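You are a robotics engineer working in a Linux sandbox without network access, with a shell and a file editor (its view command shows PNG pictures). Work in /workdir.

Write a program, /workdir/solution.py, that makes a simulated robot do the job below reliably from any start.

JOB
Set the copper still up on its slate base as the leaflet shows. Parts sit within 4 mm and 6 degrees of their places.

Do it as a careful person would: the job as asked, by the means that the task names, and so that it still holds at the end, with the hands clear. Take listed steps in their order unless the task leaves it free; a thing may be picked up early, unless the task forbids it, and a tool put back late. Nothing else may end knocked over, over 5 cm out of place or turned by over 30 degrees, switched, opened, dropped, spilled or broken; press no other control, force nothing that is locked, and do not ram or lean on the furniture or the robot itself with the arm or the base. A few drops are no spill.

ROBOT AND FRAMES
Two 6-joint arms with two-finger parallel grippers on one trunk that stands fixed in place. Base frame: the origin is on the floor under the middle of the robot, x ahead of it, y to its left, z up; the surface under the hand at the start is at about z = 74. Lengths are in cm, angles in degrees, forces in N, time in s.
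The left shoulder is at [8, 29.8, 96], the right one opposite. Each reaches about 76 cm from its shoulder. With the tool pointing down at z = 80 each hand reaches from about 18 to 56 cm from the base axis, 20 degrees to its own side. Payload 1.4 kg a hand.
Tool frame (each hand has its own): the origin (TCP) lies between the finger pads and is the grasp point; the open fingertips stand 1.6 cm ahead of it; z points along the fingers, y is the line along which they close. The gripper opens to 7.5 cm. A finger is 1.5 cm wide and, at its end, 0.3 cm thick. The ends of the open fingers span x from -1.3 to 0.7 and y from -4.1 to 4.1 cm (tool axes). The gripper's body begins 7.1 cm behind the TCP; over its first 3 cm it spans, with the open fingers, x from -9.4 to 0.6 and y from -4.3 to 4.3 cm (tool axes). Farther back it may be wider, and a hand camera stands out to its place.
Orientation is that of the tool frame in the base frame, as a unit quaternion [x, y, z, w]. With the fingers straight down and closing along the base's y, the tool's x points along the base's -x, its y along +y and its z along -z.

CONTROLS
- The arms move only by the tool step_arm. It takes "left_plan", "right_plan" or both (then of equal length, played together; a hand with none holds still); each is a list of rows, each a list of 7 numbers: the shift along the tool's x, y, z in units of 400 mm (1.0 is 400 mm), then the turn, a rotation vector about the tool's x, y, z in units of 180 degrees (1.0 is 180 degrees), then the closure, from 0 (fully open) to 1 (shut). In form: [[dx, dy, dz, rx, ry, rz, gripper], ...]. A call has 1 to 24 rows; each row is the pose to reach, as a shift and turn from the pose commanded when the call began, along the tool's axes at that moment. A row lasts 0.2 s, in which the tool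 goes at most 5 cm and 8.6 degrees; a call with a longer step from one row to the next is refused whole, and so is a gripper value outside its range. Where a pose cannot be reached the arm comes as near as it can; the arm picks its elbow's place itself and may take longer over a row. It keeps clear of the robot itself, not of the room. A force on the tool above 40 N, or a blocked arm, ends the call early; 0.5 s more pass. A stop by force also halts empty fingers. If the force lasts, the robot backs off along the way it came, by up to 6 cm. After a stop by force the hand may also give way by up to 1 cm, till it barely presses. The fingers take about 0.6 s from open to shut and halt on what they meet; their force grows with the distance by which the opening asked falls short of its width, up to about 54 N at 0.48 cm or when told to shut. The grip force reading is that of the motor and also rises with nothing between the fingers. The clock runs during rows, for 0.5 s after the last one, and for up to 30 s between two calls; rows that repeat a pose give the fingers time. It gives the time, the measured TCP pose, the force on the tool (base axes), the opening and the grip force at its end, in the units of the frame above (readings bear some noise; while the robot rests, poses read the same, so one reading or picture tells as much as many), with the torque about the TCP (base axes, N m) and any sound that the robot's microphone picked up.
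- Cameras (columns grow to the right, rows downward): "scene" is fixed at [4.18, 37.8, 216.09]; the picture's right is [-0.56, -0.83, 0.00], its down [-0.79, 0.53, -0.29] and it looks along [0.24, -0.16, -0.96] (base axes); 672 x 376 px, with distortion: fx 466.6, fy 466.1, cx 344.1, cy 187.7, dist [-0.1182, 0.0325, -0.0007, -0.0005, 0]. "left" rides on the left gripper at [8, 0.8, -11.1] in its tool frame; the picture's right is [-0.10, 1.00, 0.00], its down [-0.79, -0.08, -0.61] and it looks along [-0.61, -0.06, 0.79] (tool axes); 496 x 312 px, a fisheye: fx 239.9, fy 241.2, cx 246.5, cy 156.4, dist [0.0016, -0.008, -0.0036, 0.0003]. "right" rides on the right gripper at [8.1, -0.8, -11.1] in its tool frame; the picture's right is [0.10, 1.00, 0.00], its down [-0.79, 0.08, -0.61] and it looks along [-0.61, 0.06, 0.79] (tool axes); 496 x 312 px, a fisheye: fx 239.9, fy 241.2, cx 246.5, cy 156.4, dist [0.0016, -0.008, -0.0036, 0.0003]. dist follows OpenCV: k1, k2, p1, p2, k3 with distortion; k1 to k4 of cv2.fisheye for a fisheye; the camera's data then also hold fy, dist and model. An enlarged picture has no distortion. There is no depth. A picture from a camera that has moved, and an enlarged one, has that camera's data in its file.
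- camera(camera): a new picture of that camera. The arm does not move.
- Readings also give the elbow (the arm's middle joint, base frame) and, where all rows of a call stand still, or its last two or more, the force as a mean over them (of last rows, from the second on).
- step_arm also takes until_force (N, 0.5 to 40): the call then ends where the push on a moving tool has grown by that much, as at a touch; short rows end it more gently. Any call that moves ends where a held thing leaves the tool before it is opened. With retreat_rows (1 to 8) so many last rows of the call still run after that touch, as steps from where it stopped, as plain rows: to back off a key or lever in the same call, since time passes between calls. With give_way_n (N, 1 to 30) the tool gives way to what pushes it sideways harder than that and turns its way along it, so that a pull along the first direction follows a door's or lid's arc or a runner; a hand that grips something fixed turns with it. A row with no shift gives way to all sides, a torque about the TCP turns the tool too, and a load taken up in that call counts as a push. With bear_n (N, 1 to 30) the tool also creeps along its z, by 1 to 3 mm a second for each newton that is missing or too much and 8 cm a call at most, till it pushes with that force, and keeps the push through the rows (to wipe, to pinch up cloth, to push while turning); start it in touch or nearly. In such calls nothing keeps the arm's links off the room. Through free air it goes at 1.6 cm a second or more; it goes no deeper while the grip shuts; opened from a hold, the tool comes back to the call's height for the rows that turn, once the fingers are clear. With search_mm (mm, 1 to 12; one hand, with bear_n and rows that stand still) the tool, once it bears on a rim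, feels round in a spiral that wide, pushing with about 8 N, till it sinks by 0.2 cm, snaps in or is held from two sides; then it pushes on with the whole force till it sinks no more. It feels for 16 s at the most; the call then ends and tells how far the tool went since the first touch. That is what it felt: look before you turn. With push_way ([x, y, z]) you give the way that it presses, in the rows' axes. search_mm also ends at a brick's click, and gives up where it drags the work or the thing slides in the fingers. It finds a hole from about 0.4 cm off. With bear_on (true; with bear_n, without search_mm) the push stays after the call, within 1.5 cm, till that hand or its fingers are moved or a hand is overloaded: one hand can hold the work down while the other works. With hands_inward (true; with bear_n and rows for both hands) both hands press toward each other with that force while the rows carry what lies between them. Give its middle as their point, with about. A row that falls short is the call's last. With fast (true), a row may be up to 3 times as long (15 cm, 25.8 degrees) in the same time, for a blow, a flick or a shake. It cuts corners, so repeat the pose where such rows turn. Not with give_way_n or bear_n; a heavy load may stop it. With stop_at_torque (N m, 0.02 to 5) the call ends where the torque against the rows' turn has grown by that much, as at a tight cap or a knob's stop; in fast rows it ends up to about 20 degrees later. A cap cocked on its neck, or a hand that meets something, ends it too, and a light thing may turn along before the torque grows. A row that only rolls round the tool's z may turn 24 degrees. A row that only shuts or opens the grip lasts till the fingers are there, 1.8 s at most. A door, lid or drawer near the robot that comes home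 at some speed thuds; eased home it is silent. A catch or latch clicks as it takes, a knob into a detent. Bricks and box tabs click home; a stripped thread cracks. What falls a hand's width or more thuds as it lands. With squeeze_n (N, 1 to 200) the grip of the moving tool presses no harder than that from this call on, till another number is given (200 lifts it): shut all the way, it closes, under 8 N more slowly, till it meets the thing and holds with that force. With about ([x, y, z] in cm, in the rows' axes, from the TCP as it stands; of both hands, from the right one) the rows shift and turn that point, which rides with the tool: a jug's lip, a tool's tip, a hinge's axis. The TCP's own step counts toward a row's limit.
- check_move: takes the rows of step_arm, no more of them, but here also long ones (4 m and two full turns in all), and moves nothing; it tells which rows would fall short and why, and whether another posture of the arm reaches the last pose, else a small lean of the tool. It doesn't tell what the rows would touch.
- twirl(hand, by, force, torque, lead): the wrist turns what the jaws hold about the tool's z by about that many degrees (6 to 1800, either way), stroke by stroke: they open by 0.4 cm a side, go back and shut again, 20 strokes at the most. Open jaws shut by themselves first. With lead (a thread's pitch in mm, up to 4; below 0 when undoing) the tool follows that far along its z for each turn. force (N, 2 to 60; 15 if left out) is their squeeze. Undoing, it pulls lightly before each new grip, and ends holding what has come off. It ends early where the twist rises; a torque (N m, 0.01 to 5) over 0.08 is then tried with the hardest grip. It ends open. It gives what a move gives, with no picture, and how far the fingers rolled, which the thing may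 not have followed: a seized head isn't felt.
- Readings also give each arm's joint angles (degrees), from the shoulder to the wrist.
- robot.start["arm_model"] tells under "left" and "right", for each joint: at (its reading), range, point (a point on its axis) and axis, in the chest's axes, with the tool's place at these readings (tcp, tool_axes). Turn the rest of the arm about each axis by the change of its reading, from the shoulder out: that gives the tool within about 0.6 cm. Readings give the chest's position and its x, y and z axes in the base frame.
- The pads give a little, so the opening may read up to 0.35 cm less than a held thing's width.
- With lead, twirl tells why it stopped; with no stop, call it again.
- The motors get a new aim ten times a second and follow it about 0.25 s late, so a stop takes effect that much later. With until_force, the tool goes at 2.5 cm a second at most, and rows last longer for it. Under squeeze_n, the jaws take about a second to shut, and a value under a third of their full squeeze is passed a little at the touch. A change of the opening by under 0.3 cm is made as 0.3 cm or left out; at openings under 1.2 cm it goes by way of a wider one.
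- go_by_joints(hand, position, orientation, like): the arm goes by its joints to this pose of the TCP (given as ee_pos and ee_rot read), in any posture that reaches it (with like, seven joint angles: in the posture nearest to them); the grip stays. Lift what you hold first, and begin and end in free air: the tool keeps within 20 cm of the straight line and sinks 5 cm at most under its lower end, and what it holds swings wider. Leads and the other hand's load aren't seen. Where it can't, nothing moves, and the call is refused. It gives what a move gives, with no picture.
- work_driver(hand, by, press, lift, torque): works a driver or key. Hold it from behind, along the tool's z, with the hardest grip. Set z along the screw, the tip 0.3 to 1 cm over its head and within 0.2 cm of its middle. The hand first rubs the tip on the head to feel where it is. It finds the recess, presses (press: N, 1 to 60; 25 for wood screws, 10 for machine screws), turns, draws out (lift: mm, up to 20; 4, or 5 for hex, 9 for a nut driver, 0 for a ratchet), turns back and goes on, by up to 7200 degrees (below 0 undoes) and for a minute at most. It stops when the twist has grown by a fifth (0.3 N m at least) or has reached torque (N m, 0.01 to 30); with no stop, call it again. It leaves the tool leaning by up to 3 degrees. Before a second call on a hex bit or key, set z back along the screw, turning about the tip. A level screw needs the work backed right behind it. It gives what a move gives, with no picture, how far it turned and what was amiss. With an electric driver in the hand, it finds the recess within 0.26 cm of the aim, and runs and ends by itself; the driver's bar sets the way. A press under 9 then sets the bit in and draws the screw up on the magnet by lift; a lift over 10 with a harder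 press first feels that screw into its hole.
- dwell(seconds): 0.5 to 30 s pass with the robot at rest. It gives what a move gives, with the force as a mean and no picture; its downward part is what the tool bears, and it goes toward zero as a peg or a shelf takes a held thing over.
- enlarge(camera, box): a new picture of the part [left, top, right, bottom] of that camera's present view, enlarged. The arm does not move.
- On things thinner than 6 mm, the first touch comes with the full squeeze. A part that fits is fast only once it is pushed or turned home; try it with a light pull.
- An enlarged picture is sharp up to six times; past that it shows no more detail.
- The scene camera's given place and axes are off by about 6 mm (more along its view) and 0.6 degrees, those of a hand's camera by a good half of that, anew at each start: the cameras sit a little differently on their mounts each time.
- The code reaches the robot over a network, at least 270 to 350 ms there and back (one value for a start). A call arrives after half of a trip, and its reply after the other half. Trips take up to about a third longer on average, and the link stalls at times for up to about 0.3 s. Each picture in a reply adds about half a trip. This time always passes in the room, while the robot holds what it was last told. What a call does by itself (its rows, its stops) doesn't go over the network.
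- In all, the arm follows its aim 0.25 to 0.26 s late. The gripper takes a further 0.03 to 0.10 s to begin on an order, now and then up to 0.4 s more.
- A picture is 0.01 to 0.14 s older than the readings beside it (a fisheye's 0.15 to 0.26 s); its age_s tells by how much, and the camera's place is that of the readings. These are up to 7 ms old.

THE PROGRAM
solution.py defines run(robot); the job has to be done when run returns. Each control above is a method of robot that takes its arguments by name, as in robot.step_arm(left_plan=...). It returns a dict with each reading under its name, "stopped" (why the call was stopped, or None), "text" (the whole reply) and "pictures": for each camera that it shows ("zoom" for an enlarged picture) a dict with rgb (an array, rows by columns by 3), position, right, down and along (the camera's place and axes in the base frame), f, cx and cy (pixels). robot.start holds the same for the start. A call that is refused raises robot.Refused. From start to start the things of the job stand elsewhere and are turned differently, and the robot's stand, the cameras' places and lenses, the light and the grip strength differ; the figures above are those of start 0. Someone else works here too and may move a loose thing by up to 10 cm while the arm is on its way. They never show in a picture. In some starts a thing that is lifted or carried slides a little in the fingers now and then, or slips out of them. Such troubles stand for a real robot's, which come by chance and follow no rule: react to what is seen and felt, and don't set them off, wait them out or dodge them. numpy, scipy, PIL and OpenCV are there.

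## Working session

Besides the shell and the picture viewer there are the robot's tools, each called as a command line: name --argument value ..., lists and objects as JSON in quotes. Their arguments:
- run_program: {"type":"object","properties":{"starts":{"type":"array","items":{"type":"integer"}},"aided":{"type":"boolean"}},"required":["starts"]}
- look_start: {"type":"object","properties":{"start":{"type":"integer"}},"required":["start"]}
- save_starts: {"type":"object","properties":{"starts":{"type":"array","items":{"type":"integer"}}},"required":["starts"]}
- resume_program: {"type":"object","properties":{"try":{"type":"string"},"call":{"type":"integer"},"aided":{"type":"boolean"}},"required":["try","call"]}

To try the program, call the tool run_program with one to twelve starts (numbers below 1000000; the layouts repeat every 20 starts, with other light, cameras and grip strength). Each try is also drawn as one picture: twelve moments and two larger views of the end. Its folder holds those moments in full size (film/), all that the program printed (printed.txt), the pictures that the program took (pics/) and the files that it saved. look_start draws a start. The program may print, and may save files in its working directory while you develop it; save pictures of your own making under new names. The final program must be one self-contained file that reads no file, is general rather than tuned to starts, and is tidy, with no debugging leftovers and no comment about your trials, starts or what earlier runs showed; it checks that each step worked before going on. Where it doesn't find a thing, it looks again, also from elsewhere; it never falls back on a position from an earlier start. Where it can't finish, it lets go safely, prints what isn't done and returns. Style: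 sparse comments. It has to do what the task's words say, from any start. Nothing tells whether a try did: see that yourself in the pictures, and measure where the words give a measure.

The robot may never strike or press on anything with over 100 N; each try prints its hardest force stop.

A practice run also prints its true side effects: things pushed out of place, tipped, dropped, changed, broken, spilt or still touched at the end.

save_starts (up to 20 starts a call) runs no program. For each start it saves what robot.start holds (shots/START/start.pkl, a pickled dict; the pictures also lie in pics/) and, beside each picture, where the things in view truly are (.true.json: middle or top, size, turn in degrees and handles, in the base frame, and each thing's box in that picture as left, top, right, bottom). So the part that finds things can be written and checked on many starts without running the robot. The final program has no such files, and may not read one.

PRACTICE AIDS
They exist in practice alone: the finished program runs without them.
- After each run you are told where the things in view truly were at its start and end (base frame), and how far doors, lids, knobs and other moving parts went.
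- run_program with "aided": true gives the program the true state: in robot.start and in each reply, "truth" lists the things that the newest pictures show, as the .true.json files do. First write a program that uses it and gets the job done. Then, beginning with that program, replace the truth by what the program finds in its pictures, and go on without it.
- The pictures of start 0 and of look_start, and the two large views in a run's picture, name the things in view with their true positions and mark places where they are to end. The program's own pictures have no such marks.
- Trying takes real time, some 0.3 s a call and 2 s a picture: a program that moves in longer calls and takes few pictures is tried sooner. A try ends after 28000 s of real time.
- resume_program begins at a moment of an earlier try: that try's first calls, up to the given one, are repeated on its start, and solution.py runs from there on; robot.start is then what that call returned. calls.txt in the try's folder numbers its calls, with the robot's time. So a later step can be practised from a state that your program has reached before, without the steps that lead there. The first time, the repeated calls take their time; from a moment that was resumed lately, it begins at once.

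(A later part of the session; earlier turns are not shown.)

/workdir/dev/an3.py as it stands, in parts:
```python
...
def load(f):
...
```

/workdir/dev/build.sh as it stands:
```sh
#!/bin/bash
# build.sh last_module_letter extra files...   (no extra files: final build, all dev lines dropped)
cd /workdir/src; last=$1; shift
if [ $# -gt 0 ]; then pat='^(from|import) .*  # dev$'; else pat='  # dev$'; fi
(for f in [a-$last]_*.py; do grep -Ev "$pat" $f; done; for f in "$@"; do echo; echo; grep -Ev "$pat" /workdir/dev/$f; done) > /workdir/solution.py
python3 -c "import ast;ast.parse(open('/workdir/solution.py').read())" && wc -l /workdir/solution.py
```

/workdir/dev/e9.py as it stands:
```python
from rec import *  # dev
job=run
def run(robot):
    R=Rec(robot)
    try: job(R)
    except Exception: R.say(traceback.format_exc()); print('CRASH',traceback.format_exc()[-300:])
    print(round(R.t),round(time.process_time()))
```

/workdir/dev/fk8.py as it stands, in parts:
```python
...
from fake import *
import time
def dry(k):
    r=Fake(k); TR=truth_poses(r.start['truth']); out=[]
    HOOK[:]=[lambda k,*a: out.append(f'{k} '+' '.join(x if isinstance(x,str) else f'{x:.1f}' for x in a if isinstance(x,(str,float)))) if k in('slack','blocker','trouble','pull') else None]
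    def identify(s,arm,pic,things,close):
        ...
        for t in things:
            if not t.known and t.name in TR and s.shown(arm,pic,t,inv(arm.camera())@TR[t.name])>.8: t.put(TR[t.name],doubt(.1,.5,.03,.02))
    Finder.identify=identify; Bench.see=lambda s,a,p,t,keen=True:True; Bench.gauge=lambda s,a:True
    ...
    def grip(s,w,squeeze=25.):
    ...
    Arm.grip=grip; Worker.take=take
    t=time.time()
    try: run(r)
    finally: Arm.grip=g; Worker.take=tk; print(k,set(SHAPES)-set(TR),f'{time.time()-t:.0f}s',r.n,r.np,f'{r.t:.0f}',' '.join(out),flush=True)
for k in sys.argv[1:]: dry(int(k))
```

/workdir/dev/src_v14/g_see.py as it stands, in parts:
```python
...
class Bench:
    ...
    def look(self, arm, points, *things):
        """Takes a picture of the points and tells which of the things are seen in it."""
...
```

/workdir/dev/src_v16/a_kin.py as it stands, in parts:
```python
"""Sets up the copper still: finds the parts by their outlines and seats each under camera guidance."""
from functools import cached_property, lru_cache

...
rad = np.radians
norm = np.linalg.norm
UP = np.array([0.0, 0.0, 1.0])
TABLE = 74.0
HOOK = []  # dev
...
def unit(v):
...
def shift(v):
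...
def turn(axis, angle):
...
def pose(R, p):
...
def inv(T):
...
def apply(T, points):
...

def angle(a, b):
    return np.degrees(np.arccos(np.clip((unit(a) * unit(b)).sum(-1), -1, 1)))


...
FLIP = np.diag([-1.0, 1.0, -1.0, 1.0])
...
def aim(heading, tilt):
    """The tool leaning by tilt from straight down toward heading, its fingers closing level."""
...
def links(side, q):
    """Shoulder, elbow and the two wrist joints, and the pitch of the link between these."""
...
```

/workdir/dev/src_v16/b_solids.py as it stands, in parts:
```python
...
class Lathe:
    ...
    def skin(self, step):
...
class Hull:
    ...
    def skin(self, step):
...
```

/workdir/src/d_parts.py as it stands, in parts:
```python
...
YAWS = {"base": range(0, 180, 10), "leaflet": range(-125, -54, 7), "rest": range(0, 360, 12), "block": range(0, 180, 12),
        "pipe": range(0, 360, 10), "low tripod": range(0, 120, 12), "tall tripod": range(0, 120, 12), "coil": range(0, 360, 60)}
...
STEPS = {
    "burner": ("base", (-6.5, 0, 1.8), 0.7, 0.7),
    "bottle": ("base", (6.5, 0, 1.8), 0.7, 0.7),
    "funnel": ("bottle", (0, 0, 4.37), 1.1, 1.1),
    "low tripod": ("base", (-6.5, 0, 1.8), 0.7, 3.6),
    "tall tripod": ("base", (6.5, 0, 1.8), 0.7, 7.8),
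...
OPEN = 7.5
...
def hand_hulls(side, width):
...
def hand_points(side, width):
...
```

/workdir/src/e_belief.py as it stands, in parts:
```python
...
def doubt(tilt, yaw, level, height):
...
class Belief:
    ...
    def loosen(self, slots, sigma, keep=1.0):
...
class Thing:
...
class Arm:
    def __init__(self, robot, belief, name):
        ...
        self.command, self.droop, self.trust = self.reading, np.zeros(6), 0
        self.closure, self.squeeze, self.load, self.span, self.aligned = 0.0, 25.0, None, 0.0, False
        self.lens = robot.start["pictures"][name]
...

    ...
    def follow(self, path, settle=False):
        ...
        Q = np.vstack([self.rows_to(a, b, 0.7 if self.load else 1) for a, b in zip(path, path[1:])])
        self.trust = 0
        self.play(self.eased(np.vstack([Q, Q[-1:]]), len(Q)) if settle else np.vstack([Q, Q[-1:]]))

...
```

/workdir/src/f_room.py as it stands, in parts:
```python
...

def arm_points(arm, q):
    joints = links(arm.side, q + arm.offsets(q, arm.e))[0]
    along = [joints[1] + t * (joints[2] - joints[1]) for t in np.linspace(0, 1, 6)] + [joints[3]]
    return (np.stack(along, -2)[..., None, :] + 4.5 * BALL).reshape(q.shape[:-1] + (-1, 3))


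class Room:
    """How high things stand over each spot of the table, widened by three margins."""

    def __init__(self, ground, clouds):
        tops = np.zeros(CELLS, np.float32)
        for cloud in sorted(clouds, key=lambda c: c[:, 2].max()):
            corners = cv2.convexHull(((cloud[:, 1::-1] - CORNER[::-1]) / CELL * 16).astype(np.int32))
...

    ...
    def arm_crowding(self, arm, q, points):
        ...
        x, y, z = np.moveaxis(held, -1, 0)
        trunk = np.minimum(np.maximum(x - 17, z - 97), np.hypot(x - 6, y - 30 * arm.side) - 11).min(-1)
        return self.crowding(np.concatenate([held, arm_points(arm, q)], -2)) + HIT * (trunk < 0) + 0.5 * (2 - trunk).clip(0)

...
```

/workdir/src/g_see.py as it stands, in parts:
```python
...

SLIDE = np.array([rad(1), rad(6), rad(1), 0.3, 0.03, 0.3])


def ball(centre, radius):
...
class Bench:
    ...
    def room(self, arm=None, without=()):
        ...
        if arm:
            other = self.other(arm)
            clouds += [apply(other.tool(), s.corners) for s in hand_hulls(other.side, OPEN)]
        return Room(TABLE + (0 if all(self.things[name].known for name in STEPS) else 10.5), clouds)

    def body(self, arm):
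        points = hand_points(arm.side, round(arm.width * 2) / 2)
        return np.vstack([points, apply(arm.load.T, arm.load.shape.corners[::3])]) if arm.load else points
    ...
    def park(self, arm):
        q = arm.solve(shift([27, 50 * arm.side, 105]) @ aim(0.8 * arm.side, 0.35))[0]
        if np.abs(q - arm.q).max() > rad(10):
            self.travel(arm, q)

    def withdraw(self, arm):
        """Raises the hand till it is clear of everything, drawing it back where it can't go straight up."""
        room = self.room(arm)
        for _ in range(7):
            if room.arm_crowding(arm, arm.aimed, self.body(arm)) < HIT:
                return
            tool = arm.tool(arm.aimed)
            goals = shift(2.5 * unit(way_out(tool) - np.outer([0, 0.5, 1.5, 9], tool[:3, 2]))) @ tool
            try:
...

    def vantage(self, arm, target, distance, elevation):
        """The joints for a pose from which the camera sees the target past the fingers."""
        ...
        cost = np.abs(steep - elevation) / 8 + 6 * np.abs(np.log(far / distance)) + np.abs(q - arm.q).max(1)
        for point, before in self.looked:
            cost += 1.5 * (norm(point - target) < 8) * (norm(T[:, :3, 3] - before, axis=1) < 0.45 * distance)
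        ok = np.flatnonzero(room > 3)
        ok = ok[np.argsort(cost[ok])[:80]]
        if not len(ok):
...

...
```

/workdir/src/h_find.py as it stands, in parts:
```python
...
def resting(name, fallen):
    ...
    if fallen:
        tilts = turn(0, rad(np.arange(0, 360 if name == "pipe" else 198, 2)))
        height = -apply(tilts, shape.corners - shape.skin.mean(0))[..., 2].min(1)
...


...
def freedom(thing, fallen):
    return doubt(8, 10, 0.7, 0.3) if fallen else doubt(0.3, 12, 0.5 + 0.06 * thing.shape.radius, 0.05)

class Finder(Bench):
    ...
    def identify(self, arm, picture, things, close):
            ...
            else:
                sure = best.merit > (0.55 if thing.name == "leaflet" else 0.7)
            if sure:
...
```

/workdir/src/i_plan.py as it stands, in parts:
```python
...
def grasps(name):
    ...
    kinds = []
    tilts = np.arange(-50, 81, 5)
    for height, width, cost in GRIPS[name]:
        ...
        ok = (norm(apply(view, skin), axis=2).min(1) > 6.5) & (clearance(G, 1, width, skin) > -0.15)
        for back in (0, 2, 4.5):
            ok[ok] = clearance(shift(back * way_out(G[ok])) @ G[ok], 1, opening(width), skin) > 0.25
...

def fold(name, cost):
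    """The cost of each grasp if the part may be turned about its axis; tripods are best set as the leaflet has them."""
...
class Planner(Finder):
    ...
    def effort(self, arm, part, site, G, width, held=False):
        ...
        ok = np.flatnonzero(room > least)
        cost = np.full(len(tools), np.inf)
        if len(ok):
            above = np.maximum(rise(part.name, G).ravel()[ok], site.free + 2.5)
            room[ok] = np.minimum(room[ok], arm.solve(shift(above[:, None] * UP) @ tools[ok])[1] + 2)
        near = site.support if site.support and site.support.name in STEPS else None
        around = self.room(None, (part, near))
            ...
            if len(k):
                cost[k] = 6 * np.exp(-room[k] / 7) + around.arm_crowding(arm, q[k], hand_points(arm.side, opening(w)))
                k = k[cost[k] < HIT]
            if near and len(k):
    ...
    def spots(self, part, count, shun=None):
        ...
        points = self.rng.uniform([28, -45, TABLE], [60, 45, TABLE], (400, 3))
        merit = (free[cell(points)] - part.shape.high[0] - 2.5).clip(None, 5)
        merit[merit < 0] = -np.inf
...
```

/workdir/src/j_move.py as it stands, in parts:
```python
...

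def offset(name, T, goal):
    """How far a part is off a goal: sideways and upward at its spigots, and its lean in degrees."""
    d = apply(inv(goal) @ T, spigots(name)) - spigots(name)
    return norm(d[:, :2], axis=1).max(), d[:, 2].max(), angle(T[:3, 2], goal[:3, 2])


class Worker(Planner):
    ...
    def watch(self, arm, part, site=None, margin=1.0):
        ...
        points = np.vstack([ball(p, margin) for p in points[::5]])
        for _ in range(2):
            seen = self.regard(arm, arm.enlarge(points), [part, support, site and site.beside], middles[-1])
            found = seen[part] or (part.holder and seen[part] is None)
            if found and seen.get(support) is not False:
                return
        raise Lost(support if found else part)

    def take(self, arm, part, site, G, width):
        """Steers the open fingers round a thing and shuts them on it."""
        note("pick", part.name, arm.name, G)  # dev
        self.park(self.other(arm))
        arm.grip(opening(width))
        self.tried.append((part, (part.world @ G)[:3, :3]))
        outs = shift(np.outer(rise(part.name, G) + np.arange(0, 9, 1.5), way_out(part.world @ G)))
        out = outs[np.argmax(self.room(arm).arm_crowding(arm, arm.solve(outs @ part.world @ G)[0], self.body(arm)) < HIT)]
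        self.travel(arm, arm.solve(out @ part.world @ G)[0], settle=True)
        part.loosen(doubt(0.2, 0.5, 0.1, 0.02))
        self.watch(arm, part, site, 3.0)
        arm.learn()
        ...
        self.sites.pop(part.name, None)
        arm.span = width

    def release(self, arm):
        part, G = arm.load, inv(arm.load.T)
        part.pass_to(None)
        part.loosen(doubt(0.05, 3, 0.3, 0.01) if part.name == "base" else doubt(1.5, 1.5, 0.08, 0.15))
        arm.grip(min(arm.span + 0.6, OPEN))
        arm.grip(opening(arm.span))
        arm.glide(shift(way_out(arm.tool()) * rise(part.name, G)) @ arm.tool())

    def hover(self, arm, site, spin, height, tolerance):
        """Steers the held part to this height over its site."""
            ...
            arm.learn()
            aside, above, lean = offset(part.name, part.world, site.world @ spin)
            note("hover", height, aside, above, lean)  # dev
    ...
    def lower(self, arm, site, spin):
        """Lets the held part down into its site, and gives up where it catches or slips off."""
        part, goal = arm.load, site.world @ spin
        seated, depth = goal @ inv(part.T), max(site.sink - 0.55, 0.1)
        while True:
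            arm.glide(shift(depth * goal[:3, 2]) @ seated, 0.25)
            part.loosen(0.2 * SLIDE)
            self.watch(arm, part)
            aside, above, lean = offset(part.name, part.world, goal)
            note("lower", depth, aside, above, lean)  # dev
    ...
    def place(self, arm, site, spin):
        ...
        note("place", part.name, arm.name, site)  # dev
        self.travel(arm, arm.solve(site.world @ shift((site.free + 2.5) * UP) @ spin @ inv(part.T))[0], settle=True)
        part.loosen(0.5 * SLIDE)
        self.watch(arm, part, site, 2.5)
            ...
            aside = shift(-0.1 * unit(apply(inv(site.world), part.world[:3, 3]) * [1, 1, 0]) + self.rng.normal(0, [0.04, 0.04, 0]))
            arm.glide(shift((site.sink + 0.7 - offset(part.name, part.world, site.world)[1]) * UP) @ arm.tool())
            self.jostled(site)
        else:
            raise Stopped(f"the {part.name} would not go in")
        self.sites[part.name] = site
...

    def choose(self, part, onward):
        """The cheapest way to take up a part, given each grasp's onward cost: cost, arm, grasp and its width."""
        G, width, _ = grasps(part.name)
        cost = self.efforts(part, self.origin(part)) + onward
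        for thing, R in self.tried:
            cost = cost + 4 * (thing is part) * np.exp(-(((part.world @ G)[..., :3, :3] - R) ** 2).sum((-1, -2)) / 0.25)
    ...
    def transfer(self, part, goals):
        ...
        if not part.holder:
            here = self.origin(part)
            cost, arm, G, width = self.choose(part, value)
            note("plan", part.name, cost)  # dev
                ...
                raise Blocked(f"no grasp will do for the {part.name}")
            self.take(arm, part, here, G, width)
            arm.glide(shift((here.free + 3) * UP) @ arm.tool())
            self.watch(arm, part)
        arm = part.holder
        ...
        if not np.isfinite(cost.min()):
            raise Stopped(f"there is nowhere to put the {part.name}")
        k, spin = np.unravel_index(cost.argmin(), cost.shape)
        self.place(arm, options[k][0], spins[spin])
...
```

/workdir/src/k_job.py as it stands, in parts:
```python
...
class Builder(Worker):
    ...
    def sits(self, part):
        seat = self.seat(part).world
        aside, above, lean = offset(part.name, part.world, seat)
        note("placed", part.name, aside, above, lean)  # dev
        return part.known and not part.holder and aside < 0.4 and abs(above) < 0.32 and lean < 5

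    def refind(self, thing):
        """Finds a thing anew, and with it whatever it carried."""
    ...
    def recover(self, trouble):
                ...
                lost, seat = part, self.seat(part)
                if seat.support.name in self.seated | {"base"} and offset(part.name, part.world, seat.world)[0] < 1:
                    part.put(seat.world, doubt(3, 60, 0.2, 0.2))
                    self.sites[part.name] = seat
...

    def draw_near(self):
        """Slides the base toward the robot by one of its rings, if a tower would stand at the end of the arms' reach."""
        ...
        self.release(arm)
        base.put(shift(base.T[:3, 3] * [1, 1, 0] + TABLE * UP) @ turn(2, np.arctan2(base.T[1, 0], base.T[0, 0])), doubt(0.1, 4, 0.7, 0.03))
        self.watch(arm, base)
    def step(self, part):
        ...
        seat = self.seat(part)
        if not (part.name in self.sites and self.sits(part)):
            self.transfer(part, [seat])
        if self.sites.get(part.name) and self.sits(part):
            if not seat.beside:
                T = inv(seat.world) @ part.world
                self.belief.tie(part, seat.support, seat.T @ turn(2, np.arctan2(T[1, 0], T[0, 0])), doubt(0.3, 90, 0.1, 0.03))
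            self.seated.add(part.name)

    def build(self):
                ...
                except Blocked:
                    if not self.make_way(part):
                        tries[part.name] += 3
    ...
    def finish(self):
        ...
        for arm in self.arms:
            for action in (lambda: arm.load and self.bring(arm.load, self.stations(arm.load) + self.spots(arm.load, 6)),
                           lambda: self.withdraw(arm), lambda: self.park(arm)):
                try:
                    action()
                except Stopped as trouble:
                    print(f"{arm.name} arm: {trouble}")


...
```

```bash
cd /workdir/src; cp -r ../src ../dev/src_v17; python3 - <<'E'
def sub(p,*pairs):
    s=open(p).read()
    for a,b in pairs:
        assert s.count(a)==1,(p,a,s.count(a))
        s=s.replace(a,b)
    open(p,'w').write(s)
sub('a_kin.py',("from functools import","from contextlib import suppress\nfrom functools import"))
sub('e_belief.py',
("self.closure, self.squeeze, self.load, self.span, self.aligned = 0.0, 25.0, None, 0.0, False",
 "self.closure, self.squeeze, self.load, self.span = 0.0, 25.0, None, 0.0\n        self.aligned = self.onlooking = False"),
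("        self.trust = 0\n        self.play(self.eased(np.vstack","        self.trust, self.onlooking = 0, False\n        self.play(self.eased(np.vstack"))
sub('g_see.py',
("for s in hand_hulls(other.side, OPEN)]\n","for s in hand_hulls(other.side, OPEN)] + [arm_points(other, other.q)]\n"),
("def vantage(self, arm, target, distance, elevation):","def vantage(self, arm, target, distance, elevation, across=np.zeros(3)):"),
("        for point, before in self.looked:","        cost += 5 * (sight @ across) ** 2\n        for point, before in self.looked:"))
sub('h_find.py',
('360 if name == "pipe" else 198, 2','360 if name == "pipe" else 150, 2'),
("doubt(0.3, 12, 0.5 + 0.06","doubt(0.3, 12 if thing.name in YAWS else 0.1, 0.5 + 0.06"),
('''sure = best.merit > (0.55 if thing.name == "leaflet" else 0.7)''','''sure = best.merit > (0.7 - 0.25 * best.shown if thing.name == "leaflet" else 0.7)'''))
sub('i_plan.py',
("tilts = np.arange(-50, 81, 5)","tilts = np.arange(-50, 81 if name == \"pipe\" else 131, 5)"),
('''        for back in (0, 2, 4.5):''','''        if name == "pipe" and width > 1.3:
            ok &= clearance(G, 1, width, skin[skin[:, 0] > -5.6]) > 0.3
        for back in (0, 2, 4.5):'''),
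("part.shape.high[0] - 2.5)","(part.shape.high[0] if upright(part) else part.shape.radius) - 2.5)"),
('''def fold(name''','''def upright(part):
    return angle(part.world[:3, 2], UP) < 15


def fold(name'''))
sub('j_move.py',
('''def offset(name, T, goal):
    """How far a part is off a goal: sideways and upward at its spigots, and its lean in degrees."""
    d = apply(inv(goal) @ T, spigots(name)) - spigots(name)
    return norm(d[:, :2], axis=1).max(), d[:, 2].max(), angle(T[:3, 2], goal[:3, 2])
''','''def offset(part, frame, spin=np.eye(4)):
    """How far a part is off a pose in a frame: sideways and upward at its spigots, and its lean in degrees."""
    d = apply(inv(frame) @ part.world, spigots(part.name)) - apply(spin, spigots(part.name))
    return norm(d[:, :2], axis=1).max(), d[:, 2].max(), angle(part.world[:3, 2], (frame @ spin)[:3, 2])
'''),
('''        for _ in range(2):
            seen = self.regard(arm, arm.enlarge(points), [part, support, site and site.beside], middles[-1])
            found = seen[part] or (part.holder and seen[part] is None)
            if found and seen.get(support) is not False:
                return
        raise Lost(support if found else part)
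''','''        for _ in range(2):
            seen = [self.regard(eye, eye.enlarge(points), [part, support, site and site.beside], middles[-1])
                    for eye in (arm, self.other(arm)) if eye is arm or eye.onlooking]
            found = any(s[part] for s in seen) or (part.holder and seen[0][part] is None)
            if found and (seen[0].get(support) is not False or seen[-1][support]):
                return
        raise Lost(support if found else part)

    def look_on(self, arm, site):
        """Brings the other hand to where its camera sees the site from the side."""
        other, target = self.other(arm), apply(site.world, spigots(arm.load.name)).mean(0) + 2 * UP
        across = site.world[:3, 0] if site.beside else unit(target - arm.camera()[:3, 3])
        if not (other.load or other.onlooking):
            with suppress(Stopped):
                other.grip(OPEN)
                self.travel(other, self.vantage(other, target, 31, 22, across))
                other.onlooking = True
'''),
("offset(part.name, part.world, site.world @ spin)","offset(part, site.world, spin)"),
('''        part, goal = arm.load, site.world @ spin
        seated, depth = goal @ inv(part.T), max''','''        part, frame = arm.load, site.world
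        seated, depth = frame @ spin @ inv(part.T), max'''),
("shift(depth * goal[:3, 2])","shift(depth * frame[:3, 2])"),
("offset(part.name, part.world, goal)","offset(part, frame, spin)"),
("offset(part.name, part.world, site.world)[1]","offset(part, site.world, spin)[1]"),
('''        self.travel(arm, arm.solve(site.world @ shift((site.free + 2.5) * UP) @ spin @ inv(part.T))[0], settle=True)
''','''        self.park(self.other(arm))
        self.travel(arm, arm.solve(site.world @ shift((site.free + 2.5) * UP) @ spin @ inv(part.T))[0], settle=True)
        if site.beside:
            self.look_on(arm, site)
'''),
('''            self.jostled(site)
        else:''','''            self.jostled(site)
            self.look_on(arm, site)
        else:'''),
('''    def choose(self, part, onward):
        """The cheapest way to take up a part, given each grasp's onward cost: cost, arm, grasp and its width."""
        G, width, _ = grasps(part.name)
        cost = self.efforts(part, self.origin(part)) + onward
''','''    def lay_down(self, arm):
        """Lets a held part go just over a free spot, however it hangs."""
        part, points = arm.load, self.body(arm)
        held = np.array([pose(arm.tool()[:3, :3], np.zeros(3)), aim(0, 0.6)])
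        held[:, 2, 3] = 0.5 - apply(held, points)[..., 2].min(1)
        tools = np.array([spot.world @ TURNS[:, None] @ held for spot in self.spots(part, 6)]).reshape(-1, 4, 4)
        if not len(tools):
            raise Stopped("no free spot")
        q, room = arm.solve(tools)
        fall = apply(tools @ part.T, part.shape.corners)[..., 2].min(1) - TABLE
        cost = self.room(arm).arm_crowding(arm, q, points) + HIT * (room < 5) + 6 * np.exp(-room.clip(0) / 7) + 2 * fall
        goal = tools[(cost + 2 * (np.arange(len(cost)) % 2)).argmin()]
        self.travel(arm, arm.solve(shift(4 * UP) @ goal)[0])
        arm.glide(goal)
        self.release(arm)

    def choose(self, part, onward, options=None):
        """The cheapest way to take up a part, given each grasp's onward cost: cost, arm, grasp and its width."""
        G, width = options or grasps(part.name)[:2]
        cost = np.array([self.effort(arm, part, self.origin(part), G, width[:, None]) for arm in self.arms]) + onward
'''),
('''        arm.span = width

''','''        arm.span = width

    def lift(self, arm, part, G, width):
        here = self.origin(part)
        self.take(arm, part, here, G, width)
        arm.glide(shift((here.free + 3) * UP) @ arm.tool())

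'''),
('''            here = self.origin(part)
            cost, arm, G, width = self.choose(part, value)''','''            cost, arm, G, width = self.choose(part, value)'''),
('''            self.take(arm, part, here, G, width)
            arm.glide(shift((here.free + 3) * UP) @ arm.tool())
            self.watch(arm, part)''','''            self.lift(arm, part, G, width)
            self.watch(arm, part)'''),
('''            raise Stopped(f"there is nowhere to put the {part.name}")
''','''            self.lay_down(arm)
            raise Lost(part)
'''),
("        arm.glide(shift(way_out(arm.tool()) * rise(part.name, G)) @ arm.tool())\n","        arm.glide(shift(way_out(arm.tool()) * rise(part.name, G)) @ arm.tool())\n        self.withdraw(arm)\n"))
sub('k_job.py',
('''        seat = self.seat(part).world
        aside, above, lean = offset(part.name, part.world, seat)
''','''        aside, above, lean = offset(part, self.seat(part).world)
'''),
('''    def refind(''','''    def settled(self, part):
        """Tells whether a part that was put down is in its seat; one that seems a little off gets another look."""
        seat = self.seat(part)
        if part.name not in self.sites or offset(part, seat.world)[0] > 1.5:
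            return False
        if not self.sits(part):
            for thing in filter(None, (part, seat.beside)):
                thing.loosen(doubt(1, 1, 0.15, 0.15))
            self.inspect(part)
        return self.sits(part)

    def refind('''),
("offset(part.name, part.world, seat.world)[0] < 1:","offset(part, seat.world)[0] < 1:"),
("doubt(3, 60, 0.2, 0.2)","doubt(3, 3, 0.2, 0.2)"),
("part.put(seat.world, doubt(","part.put(seat.world @ spin_of(inv(seat.world) @ part.world), doubt("),
('''    def draw_near(''','''    def turn_round(self, part):
        """Lays a fallen part down anew, so that it can be taken in a way that suits its seat."""
        value = self.plan(part, [self.seat(part)])[0]
        lying = shift(-np.r_[part.middle[:2], apply(part.world, part.shape.corners)[:, 2].min()]) @ part.world
        options = [(np.inf,)]
        for spot in self.spots(part, 3):
            for spin in TURNS[::3] @ lying:
                there = self.efforts(part, Site(None, spot.world @ spin))
                options.append((*self.choose(part, there + (there + value).min()), spot, spin))
        cost, *way = min(options, key=lambda o: o[0])
        if np.isfinite(cost):
            arm, G, width, spot, spin = way
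            self.lift(arm, part, G, width)
            self.place(arm, spot, spin)
        return np.isfinite(cost)

    def fetch(self, dial):
        """Pinches the thermometer by its faces, which reaches farther, and lays it down nearer."""
        G = TURNS @ (shift([-1, 0, 2.2]) @ aim(0, rad(68)) @ turn(2, rad([90, -90])) @ shift(-UP))[:, None]
        cost, arm, G, _ = self.choose(dial, 0, (G, np.full(2, 0.7)))
        if np.isfinite(cost):
            self.lift(arm, dial, G, 1.2)
            self.lay_down(arm)
            self.refind(dial)
        return np.isfinite(cost)

    def unblock(self, part):
        if not upright(part):
            return self.turn_round(part) or self.make_way(part)
        return self.make_way(part) or (part.name == "thermometer" and self.fetch(part))

    def draw_near('''),
("@ turn(2, np.arctan2(base.T[1, 0], base.T[0, 0]))","@ spin_of(base.T)"),
('''        if not (part.name in self.sites and self.sits(part)):
            self.transfer(part, [seat])
        if self.sites.get(part.name) and self.sits(part):
            if not seat.beside:
                T = inv(seat.world) @ part.world
                self.belief.tie(part, seat.support, seat.T @ turn(2, np.arctan2(T[1, 0], T[0, 0])), doubt(0.3, 90, 0.1, 0.03))
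''','''        if not (part.name in self.sites and self.sits(part)):
            self.transfer(part, [seat])
        if self.settled(part):
            if not seat.beside:
                self.belief.tie(part, seat.support, seat.T @ spin_of(inv(seat.world) @ part.world), doubt(0.3, 90, 0.1, 0.03))
'''),
("if not self.make_way(part):","if not self.unblock(part):"),
('''            for action in (lambda: arm.load and self.bring(arm.load, self.stations(arm.load) + self.spots(arm.load, 6)),
                           lambda: self.withdraw(arm), lambda: self.park(arm)):
                try:
                    action()
                except Stopped as trouble:
                    print(f"{arm.name} arm: {trouble}")
''','''            with suppress(Stopped):
                if arm.load:
                    self.bring(arm.load, self.stations(arm.load) + self.spots(arm.load, 6))
            with suppress(Stopped):
                self.withdraw(arm)
                if arm.load:
                    self.lay_down(arm)
                self.park(arm)
'''))
sub('a_kin.py',('''def angle(a, b)''','''def spin_of(T):
    """The turn about z that is nearest to T's."""
    return turn(2, np.arctan2(T[1, 0], T[0, 0]))


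def angle(a, b)'''))
E
cd ../dev; python3 - <<'E'
s=open('fk8.py').read()
s=s.replace("    HOOK[:]=[lambda","""    if k%20==11:
        TR['coil']=shift([46.5,-10.2,76.34])@turn(2,rad(8))@turn(1,rad(90)); TR['block']=shift([40.9,-15.5,74])@turn(2,rad(-82))
    HOOK[:]=[lambda""").replace("if not t.known and t.name in TR and","if not t.known and t.name=='thermometer' and t.name in s.unsteady and norm(t.T[:3,3])>0: TR[t.name]=shift([*t.T[:2,3],74])@spin_of(s.arms[1].tool()@FLIP)@shift([0,0,0])@resting(t.name,True)[int(os.environ.get('H',0))]\n            if not t.known and t.name in TR and").replace("import time","import time,os")
s=s.replace("    t=time.time()\n","    lo=Worker.look_on\n    def look_on(s,arm,site): lo(s,arm,site); o=s.other(arm); out.append(f'[{int(o.onlooking)} {angle(site.world[:3,3]-o.camera()[:3,3],site.world[:3,0]):.0f} {norm(site.world[:3,3]-o.camera()[:3,3]):.0f}]')\n    Worker.look_on=look_on; t=time.time()\n").replace("Worker.take=tk;","Worker.take=tk; Worker.look_on=lo;")
open('fk8.py','w').write(s)
E
(timeout 560 python3 fk8.py 0 1 2 3 4 5 6 7 8 9 > /tmp/o1 2>&1 &) ; timeout 560 python3 fk8.py 11 17 10 12 13 14 15 16 18 19 2>&1 | grep -v "is set up" | sed -E 's/burne. bottl. funne.//; s/low t. tall . pot. bucke. steam.//; s/colum. baske. dome.//; s/\{.*\}//' | cut -c1-200; sleep 15; grep -v "is set up" /tmp/o1 | sed -E 's/burne. bottl. funne.//; s/low t. tall . pot. bucke. steam.//; s/colum. baske. dome.//; s/\{.*\}//'| cut -c1-200
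```

```text
11  8s 266 154 773 slack 65.6   coilR  pipeL [1 87 31] thermL
17  13s 308 166 896 slack 68.1   coilL  pipeL [1 75 32] thermR thermR thermL
10  6s 278 163 809 slack 67.7   coilR  pipeR [1 109 34] thermR thermL
12  7s 270 162 775 slack 68.0 burneL bottlL blocker bucket buckeR funneR  coilL  pipeL [1 110 31] thermL
13  7s 260 154 752 slack 39.1   coilR  pipeL [1 68 34] thermR
14  8s 284 164 835 slack 55.0   coilR  pipeL pipeR [1 107 36] thermR
15  7s 276 158 792 slack 10.3 baseL pull 3.0 pull -0.0   coilR  pipeL [1 86 32] thermL
16  9s 300 163 870 slack 69.1   coilR  pipeR [1 86 37] thermR trouble no clear way thermR trouble no clear way thermR thermL
18  6s 261 154 754 slack 52.1   coilL  pipeR [1 105 31] thermL
19  6s 279 163 804 slack 61.6   coilR  pipeL [1 110 33] thermR thermL
0  9s 268 154 774 slack 64.2   coilL  pipeR trouble no clear way pipeR [1 135 31] thermR
1  7s 256 154 739 slack 67.7   coilR  pipeL [1 131 34] thermL
2  6s 260 154 744 slack 70.4   coilR  pipeL [1 103 33] thermR
3  6s 260 155 749 slack 72.0   coilR  pipeR [1 108 33] thermR
4  7s 266 163 754 slack 63.7   coilL  pipeL [1 78 33] thermR thermL
5  7s 265 156 765 slack 58.2   coilR  pipeL [1 142 32] thermL
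6  8s 325 191 935 slack 14.4 baseR pull 1.5 pull -0.0  low tL low tR tall R potL potR buckeR steamL steamR coilR  pipeR [1 132 31] thermL thermR
7  6s 261 154 759 slack 72.2   coilR  pipeL [1 95 33] thermR
8  7s 282 159 807 slack -23.9 baseR pull 7.5 pull -0.0   coilR  pipeL [1 83 34] thermL
9  6s 263 154 762 slack 71.9   coilR  pipeL [1 108 33] thermR
```

```bash
cd /workdir/dev; cat > /tmp/d1.py <<'E'
import sys; sys.path.insert(0,'/workdir/dev'); K=int(sys.argv[1]); sys.argv=sys.argv[:1]
from fk8 import *
np.set_printoptions(precision=1,suppress=True,linewidth=200)
rt=Room.route
def route(s,arm,goal,points,rng):
    try: return rt(s,arm,goal,points,rng)
    except Stopped:
        print(np.degrees([arm.aimed,goal]))
        Q=np.linspace(arm.aimed,goal,15); print(s.arm_crowding(arm,Q,points)); 
        import inspect; b=inspect.stack()[1].frame.f_locals['self']; print([f.function for f in inspect.stack()[1:5]],b.other(arm).tool()[:3,3],arm.tool(goal)[:3])
        P=np.vstack([apply(arm.tool(goal),points),arm_points(arm,goal)]); d=s.maps[0][cell(P)]-P[:,2]; k=np.argsort(-d)[:3]; print(k,len(points),P[k],d[k])
        raise SystemExit
Room.route=route
dry(K)
E
python3 /tmp/d1.py 0 2>&1 | cut -c1-160 | head -12;  python3 /tmp/d1.py 16 2>&1 | cut -c1-160 | head -12
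```

```text
[[-43.3  -4.   91.3  71.9  -1.1  -2.3]
 [ 34.3  47.1  93.3  -4.3  63.8   1.6]]
[  0.    0.    0.    0.    0.    0.    0.    0.    0.    0.    0.    0.    0.    1.  106.9]
['travel', 'take', 'take', 'lift'] [ 27.  50. 105.] [[-0.6 -0.8 -0.3 37.7]
 [-0.4  0.   0.9  9.6]
 [-0.7  0.6 -0.3 84.4]]
[155 141 143] 271 [[47.3  7.5 89.2]
 [48.1  8.  90.1]
 [47.2  8.  90.8]] [2.9 2.  1.3]
0 {'leaflet'} 7s 229 130 659 slack 64.2 burneL bottlR funneR low tL tall R potL buckeR steamL coilL columL baskeL domeL pipeR
[[-45.8   7.5  80.2  52.6  27.7  29.7]
 [ 43.6  -4.2  91.   72.7   0.6   2.1]]
[124.2 121.6 109.5   1.    0.    0.    0.    0.    0.    0.    0.    0.    0.    0.    0. ]
['travel', 'park', 'take', 'take'] [ 41.5   4.8 113.7] [[ -0.7  -0.7   0.2  27. ]
 [ -0.7   0.7   0.2  50. ]
 [ -0.3   0.   -0.9 105. ]]
[100 110  73] 259 [[ 29.7  47.4 103.3]
 [ 24.3  52.6 103.3]
 [ 30.   47.7 103.5]] [-29.  -29.  -29.2]
16 {'leaflet'} 8s 247 145 712 slack 69.1 burneL bottlR funneR low tL tall R potL buckeR steamL coilR columL baskeL domeL pipeR [1 86 37] thermR
```

```bash
cd /workdir/src; cat > ../dev/sub.py <<'E'
def sub(p,*pairs):
    p='/workdir/src/'+p; s=open(p).read()
    for a,b in pairs:
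        assert s.count(a)==1,(p,a,s.count(a))
        s=s.replace(a,b)
    open(p,'w').write(s)
E
cd ../dev; python3 - <<'E'
from sub import sub
sub('g_see.py',
(" for s in hand_hulls(other.side, OPEN)] + [arm_points(other, other.q)]\n"," for s in hand_hulls(other.side, OPEN)]\n            clouds += [ball(point, 5) for point in forearm(other, other.q)]\n"),
('''        q = arm.solve(shift([27, 50 * arm.side, 105]) @ aim(0.8 * arm.side, 0.35))[0]
        if np.abs(q - arm.q).max() > rad(10):
            self.travel(arm, q)
''','''        q = arm.solve(shift([27, 50 * arm.side, 105]) @ aim(0.8 * arm.side, 0.35))[0]
        if np.abs(q - arm.q).max() > rad(10):
            self.travel(arm, q)

    def make_room(self, arm):
        """Gets the other arm out of this one's way."""
        try:
            self.park(self.other(arm))
        except Stopped:
            self.park(arm)
            self.park(self.other(arm))
'''),
("        ok = np.flatnonzero(room > 3)\n","        apart = norm(apply(T, BULK)[:, :, None] - apply(self.other(arm).tool(), BULK), axis=3).min((1, 2))\n        ok = np.flatnonzero((room > 3) & (apart > 14))\n"),
("SLIDE = np.array([rad(1), rad(6), rad(1), 0.3, 0.03, 0.3])\n","SLIDE = np.array([rad(1), rad(6), rad(1), 0.3, 0.03, 0.3])\nBULK = [[0, 0, 0], [8, 0, -11], [-4, 0, -10], [-4, 0, -20]]\n"))
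sub('f_room.py',
('''def arm_points(arm, q):
    joints = links(arm.side, q + arm.offsets(q, arm.e))[0]
    along = [joints[1] + t * (joints[2] - joints[1]) for t in np.linspace(0, 1, 6)] + [joints[3]]
    return (np.stack(along, -2)[..., None, :] + 4.5 * BALL).reshape(q.shape[:-1] + (-1, 3))
''','''def forearm(arm, q):
    joints = links(arm.side, q + arm.offsets(q, arm.e))[0]
    return np.stack([joints[1] + t * (joints[2] - joints[1]) for t in np.linspace(0, 1, 6)] + [joints[3]], -2)
'''),
("        return self.crowding(np.concatenate([held, arm_points(arm, q)], -2))","        underside = (forearm(arm, q)[..., None, :] + 4.5 * BALL).reshape(q.shape[:-1] + (-1, 3))\n        return self.crowding(np.concatenate([held, underside], -2))"))
import re
for f in 'h_find j_move k_job'.split():
    p=f'/workdir/src/{f}.py'; s=open(p).read(); open(p,'w').write(s.replace("self.park(self.other(arm))","self.make_room(arm)"))
sub('j_move.py',("        across = site.world[:3, 0] if site.beside else unit(target - arm.camera()[:3, 3])\n",""),
("22, across))","22, unit(target - arm.camera()[:3, 3])))"))
sub('i_plan.py',
('''            above = np.maximum(rise(part.name, G).ravel()[ok], site.free + 2.5)
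            room[ok] = np.minimum(room[ok], arm.solve(shift(above[:, None] * UP) @ tools[ok])[1] + 2)
''','''            out[ok], left = arm.solve(shift(rise(part.name, G).ravel()[ok, None] * way_out(tools[ok])) @ tools[ok])
            room[ok] = np.min([room[ok], left + 2, arm.solve(shift((site.free + 3) * UP) @ tools[ok])[1] + 2], 0)
'''),
("        cost = np.full(len(tools), np.inf)\n","        cost, out = np.full(len(tools), np.inf), q.copy()\n"),
("                cost[k] = 6 * np.exp(-room[k] / 7) + around.arm_crowding(arm, q[k], hand_points(arm.side, opening(w)))\n",
"                crowding = [around.arm_crowding(arm, joints[k], hand_points(arm.side, opening(w))) for joints in (q, out)]\n                cost[k] = 6 * np.exp(-room[k] / 7) + np.maximum(*crowding)\n"))
E
sed -i 's/arm_points(arm,goal)/forearm(arm,goal)/' /tmp/d1.py
cat > dry.sh <<'E'
cd /workdir/dev; (timeout 560 python3 fk8.py 0 1 2 3 4 5 6 7 8 9 > /tmp/o1 2>&1 &) ; timeout 560 python3 fk8.py 10 11 12 13 14 15 16 17 18 19 > /tmp/o2 2>&1; while pgrep -f fk8.py >/dev/null; do sleep 1; done; cat /tmp/o1 /tmp/o2 | grep -v "is set up" | sed -E 's/burne. bottl. funne.//; s/low t. tall . pot. bucke. steam.//; s/colum. baske. dome.//; s/\{.*\}//; s/ +[0-9]+s [0-9]+ [0-9]+ [0-9]+ slack [-0-9.]+ +//'| cut -c1-200
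E
bash dry.sh
```

```text
0coilL  pipeR [1 143 41] thermR
1coilR  pipeL [1 140 32] thermL
2coilR  pipeL [1 103 33] thermR
3coilR  pipeR [1 99 33] thermR
4coilL  pipeL [1 78 33] thermR thermL
5coilR  pipeL [1 142 32] thermL
6baseR pull 1.5 pull -0.0  low tL low tR tall R potL potR buckeR steamL steamR coilR  pipeR [1 127 31] thermL thermR
7coilR  pipeL [1 95 33] thermR
8baseR pull 7.5 pull -0.0   coilR  pipeL [1 83 34] thermL
9coilR  pipeL [1 108 33] thermR
10coilR  pipeR [1 109 34] thermR thermL
11coilR  pipeL [1 87 31] thermL
12burneL bottlL blocker bucket buckeR funneR  coilL  pipeL [1 115 32] thermL
13coilR  pipeL [1 68 34] thermR
14steamR coilR  pipeL pipeR [1 112 34] thermR
15baseL pull 3.0 pull -0.0   coilR  pipeL [1 86 32] thermL
16coilR  pipeR [1 76 35] thermR trouble no clear way thermR thermL
Stopped: not found: thermometer
Not in place: thermometer
17coilL  pipeL [1 44 32] thermR
18coilL  pipeR [1 105 31] thermL
19coilR  pipeL [1 110 33] thermR thermL
```

```bash
cd /workdir/dev; python3 /tmp/d1.py 16 2>&1 | cut -c1-160 | head -10; cat > /tmp/d3.py <<'E'
import sys; sys.path.insert(0,'/workdir/dev'); sys.argv=sys.argv[:1]
from fk8 import *
np.set_printoptions(precision=1,suppress=True,linewidth=200)
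sc=Finder.scan; n=[0]
def scan(s,arm,*v):
    if s.things['pipe'].name in s.seated and n[0]<8:
        n[0]+=1; print(arm.name,v,s.things['thermometer'].T[:3,3],end=' ')
        try: r=sc(s,arm,*v); print('ok',r.sum()); return r
        except Stopped as e: print(e); raise
    return sc(s,arm,*v)
Finder.scan=scan
dry(17)
E
python3 /tmp/d3.py | cut -c1-200
```

```text
[[-36.2   4.5  82.8  45.3  13.7  12.6]
 [ 43.6  -4.2  91.   72.7   0.6   2.1]]
[120.  113.2   1.    0.    0.    0.    0.    0.    0.    0.    0.    0.    0.    0.    0. ]
['travel', 'park', 'make_room', 'take'] [ 41.5   4.8 113.7] [[ -0.7  -0.7   0.2  27. ]
 [ -0.7   0.7   0.2  50. ]
 [ -0.3   0.   -0.9 105. ]]
[100 110  73] 259 [[ 29.7  47.4 103.3]
 [ 24.3  52.6 103.3]
 [ 30.   47.7 103.5]] [-29.  -29.  -29.2]
16 {'leaflet'} 10s 247 145 711 slack 69.1 burneL bottlR funneR low tL tall R potL buckeR steamL coilR columL baskeL domeL pipeR [1 76 35] thermR
right (array([ 56., -28.,  76.]), 44, 55, 20) [ 55.  -26.2  74.5] no clear way
right (array([ 78. , -24.1,  84. ]), 55, 28, 34) [ 55.  -26.2  74.5] no clear way
right (array([ 56., -28.,  76.]), 44, 55, 20) [ 55.  -26.2  74.5] no clear way
right (array([ 56., -28.,  76.]), 44, 55, 20) [ 55.  -26.2  74.5] no clear way
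right (array([ 56., -28.,  76.]), 44, 55, 20) [ 55.  -26.2  74.5] no clear way
right (array([ 56., -28.,  76.]), 44, 55, 20) [ 55.  -26.2  74.5] no clear way
right (array([ 56., -28.,  76.]), 44, 55, 20) [ 55.  -26.2  74.5] no clear way
right (array([ 78. , -27.4,  84. ]), 55, 28, 34) [ 55.  -26.2  74.5] no clear way
Stopped: not found: thermometer
Not in place: thermometer
17 {'leaflet'} 39s 273 147 795 slack 68.1 burneL bottlR funneR low tL tall R potL buckeR steamL coilL columL baskeL domeL pipeL [1 44 32] thermR
```

```bash
cd /workdir/dev; python3 - <<'E'
from sub import sub
sub('g_see.py',
('''        if arm:
            other = self.other(arm)
            clouds += [apply(other.tool(), s.corners) for s in hand_hulls(other.side, OPEN)]
            clouds += [ball(point, 5) for point in forearm(other, other.q)]
        return Room(TABLE + (0 if all(self.things[name].known for name in STEPS) else 10.5), clouds)
''','''        other = self.other(arm)
        return Room(TABLE + (0 if all(self.things[name].known for name in STEPS) else 10.5), clouds,
                    np.vstack([apply(other.tool(), BULK), forearm(other, other.q)]) if arm else [])
'''),
("BULK = [[0, 0, 0], [8, 0, -11], [-4, 0, -10], [-4, 0, -20]]","BULK = [[0, 0, -2], [8, 0, -11], [-4, 0, -9], [-4, 0, -18]]"),
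("(apart > 14)","(apart > 15)"),
("        for _ in range(7):\n            if room","        for k in range(9):\n            if room"),
("unit(way_out(tool) - np.outer","unit((way_out(tool) if k < 2 else UP) - np.outer"))
sub('f_room.py',
('''    """How high things stand over each spot of the table, widened by three margins."""

    def __init__(self, ground, clouds):
        tops = np.zeros(CELLS, np.float32)
''','''    """How high things stand over each spot of the table, widened by three margins, and where the other arm is."""

    def __init__(self, ground, clouds, other_arm):
        self.other_arm, tops = other_arm, np.zeros(CELLS, np.float32)
'''),
('''        trunk = np.minimum(np.maximum(x - 17, z - 97), np.hypot(x - 6, y - 30 * arm.side) - 11).min(-1)
''','''        robot = np.minimum(np.maximum(x - 17, z - 97), np.hypot(x - 6, y - 30 * arm.side) - 11).min(-1)
'''),
('''        return self.crowding(np.concatenate([held, underside], -2)) + HIT * (trunk < 0) + 0.5 * (2 - trunk).clip(0)''',
'''        points = np.concatenate([held, underside], -2)
        for centre in self.other_arm:
            robot = np.minimum(robot, norm(points[..., ::3, :] - centre, axis=-1).min(-1) - 7)
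        return self.crowding(points) + HIT * (robot < 0) + 0.5 * (2 - robot).clip(0)'''))
E
bash dry.sh | grep -E "trouble|Stop|Error|^17|^11|\[0"
```

```text
11coilR  pipeL [1 70 33] thermL
17coilL  pipeL [1 44 32] thermR thermR
```

```bash
cd /workdir/dev; ./build.sh k names.py ops.py rec.py e9.py
```

```text
2042 /workdir/solution.py
```

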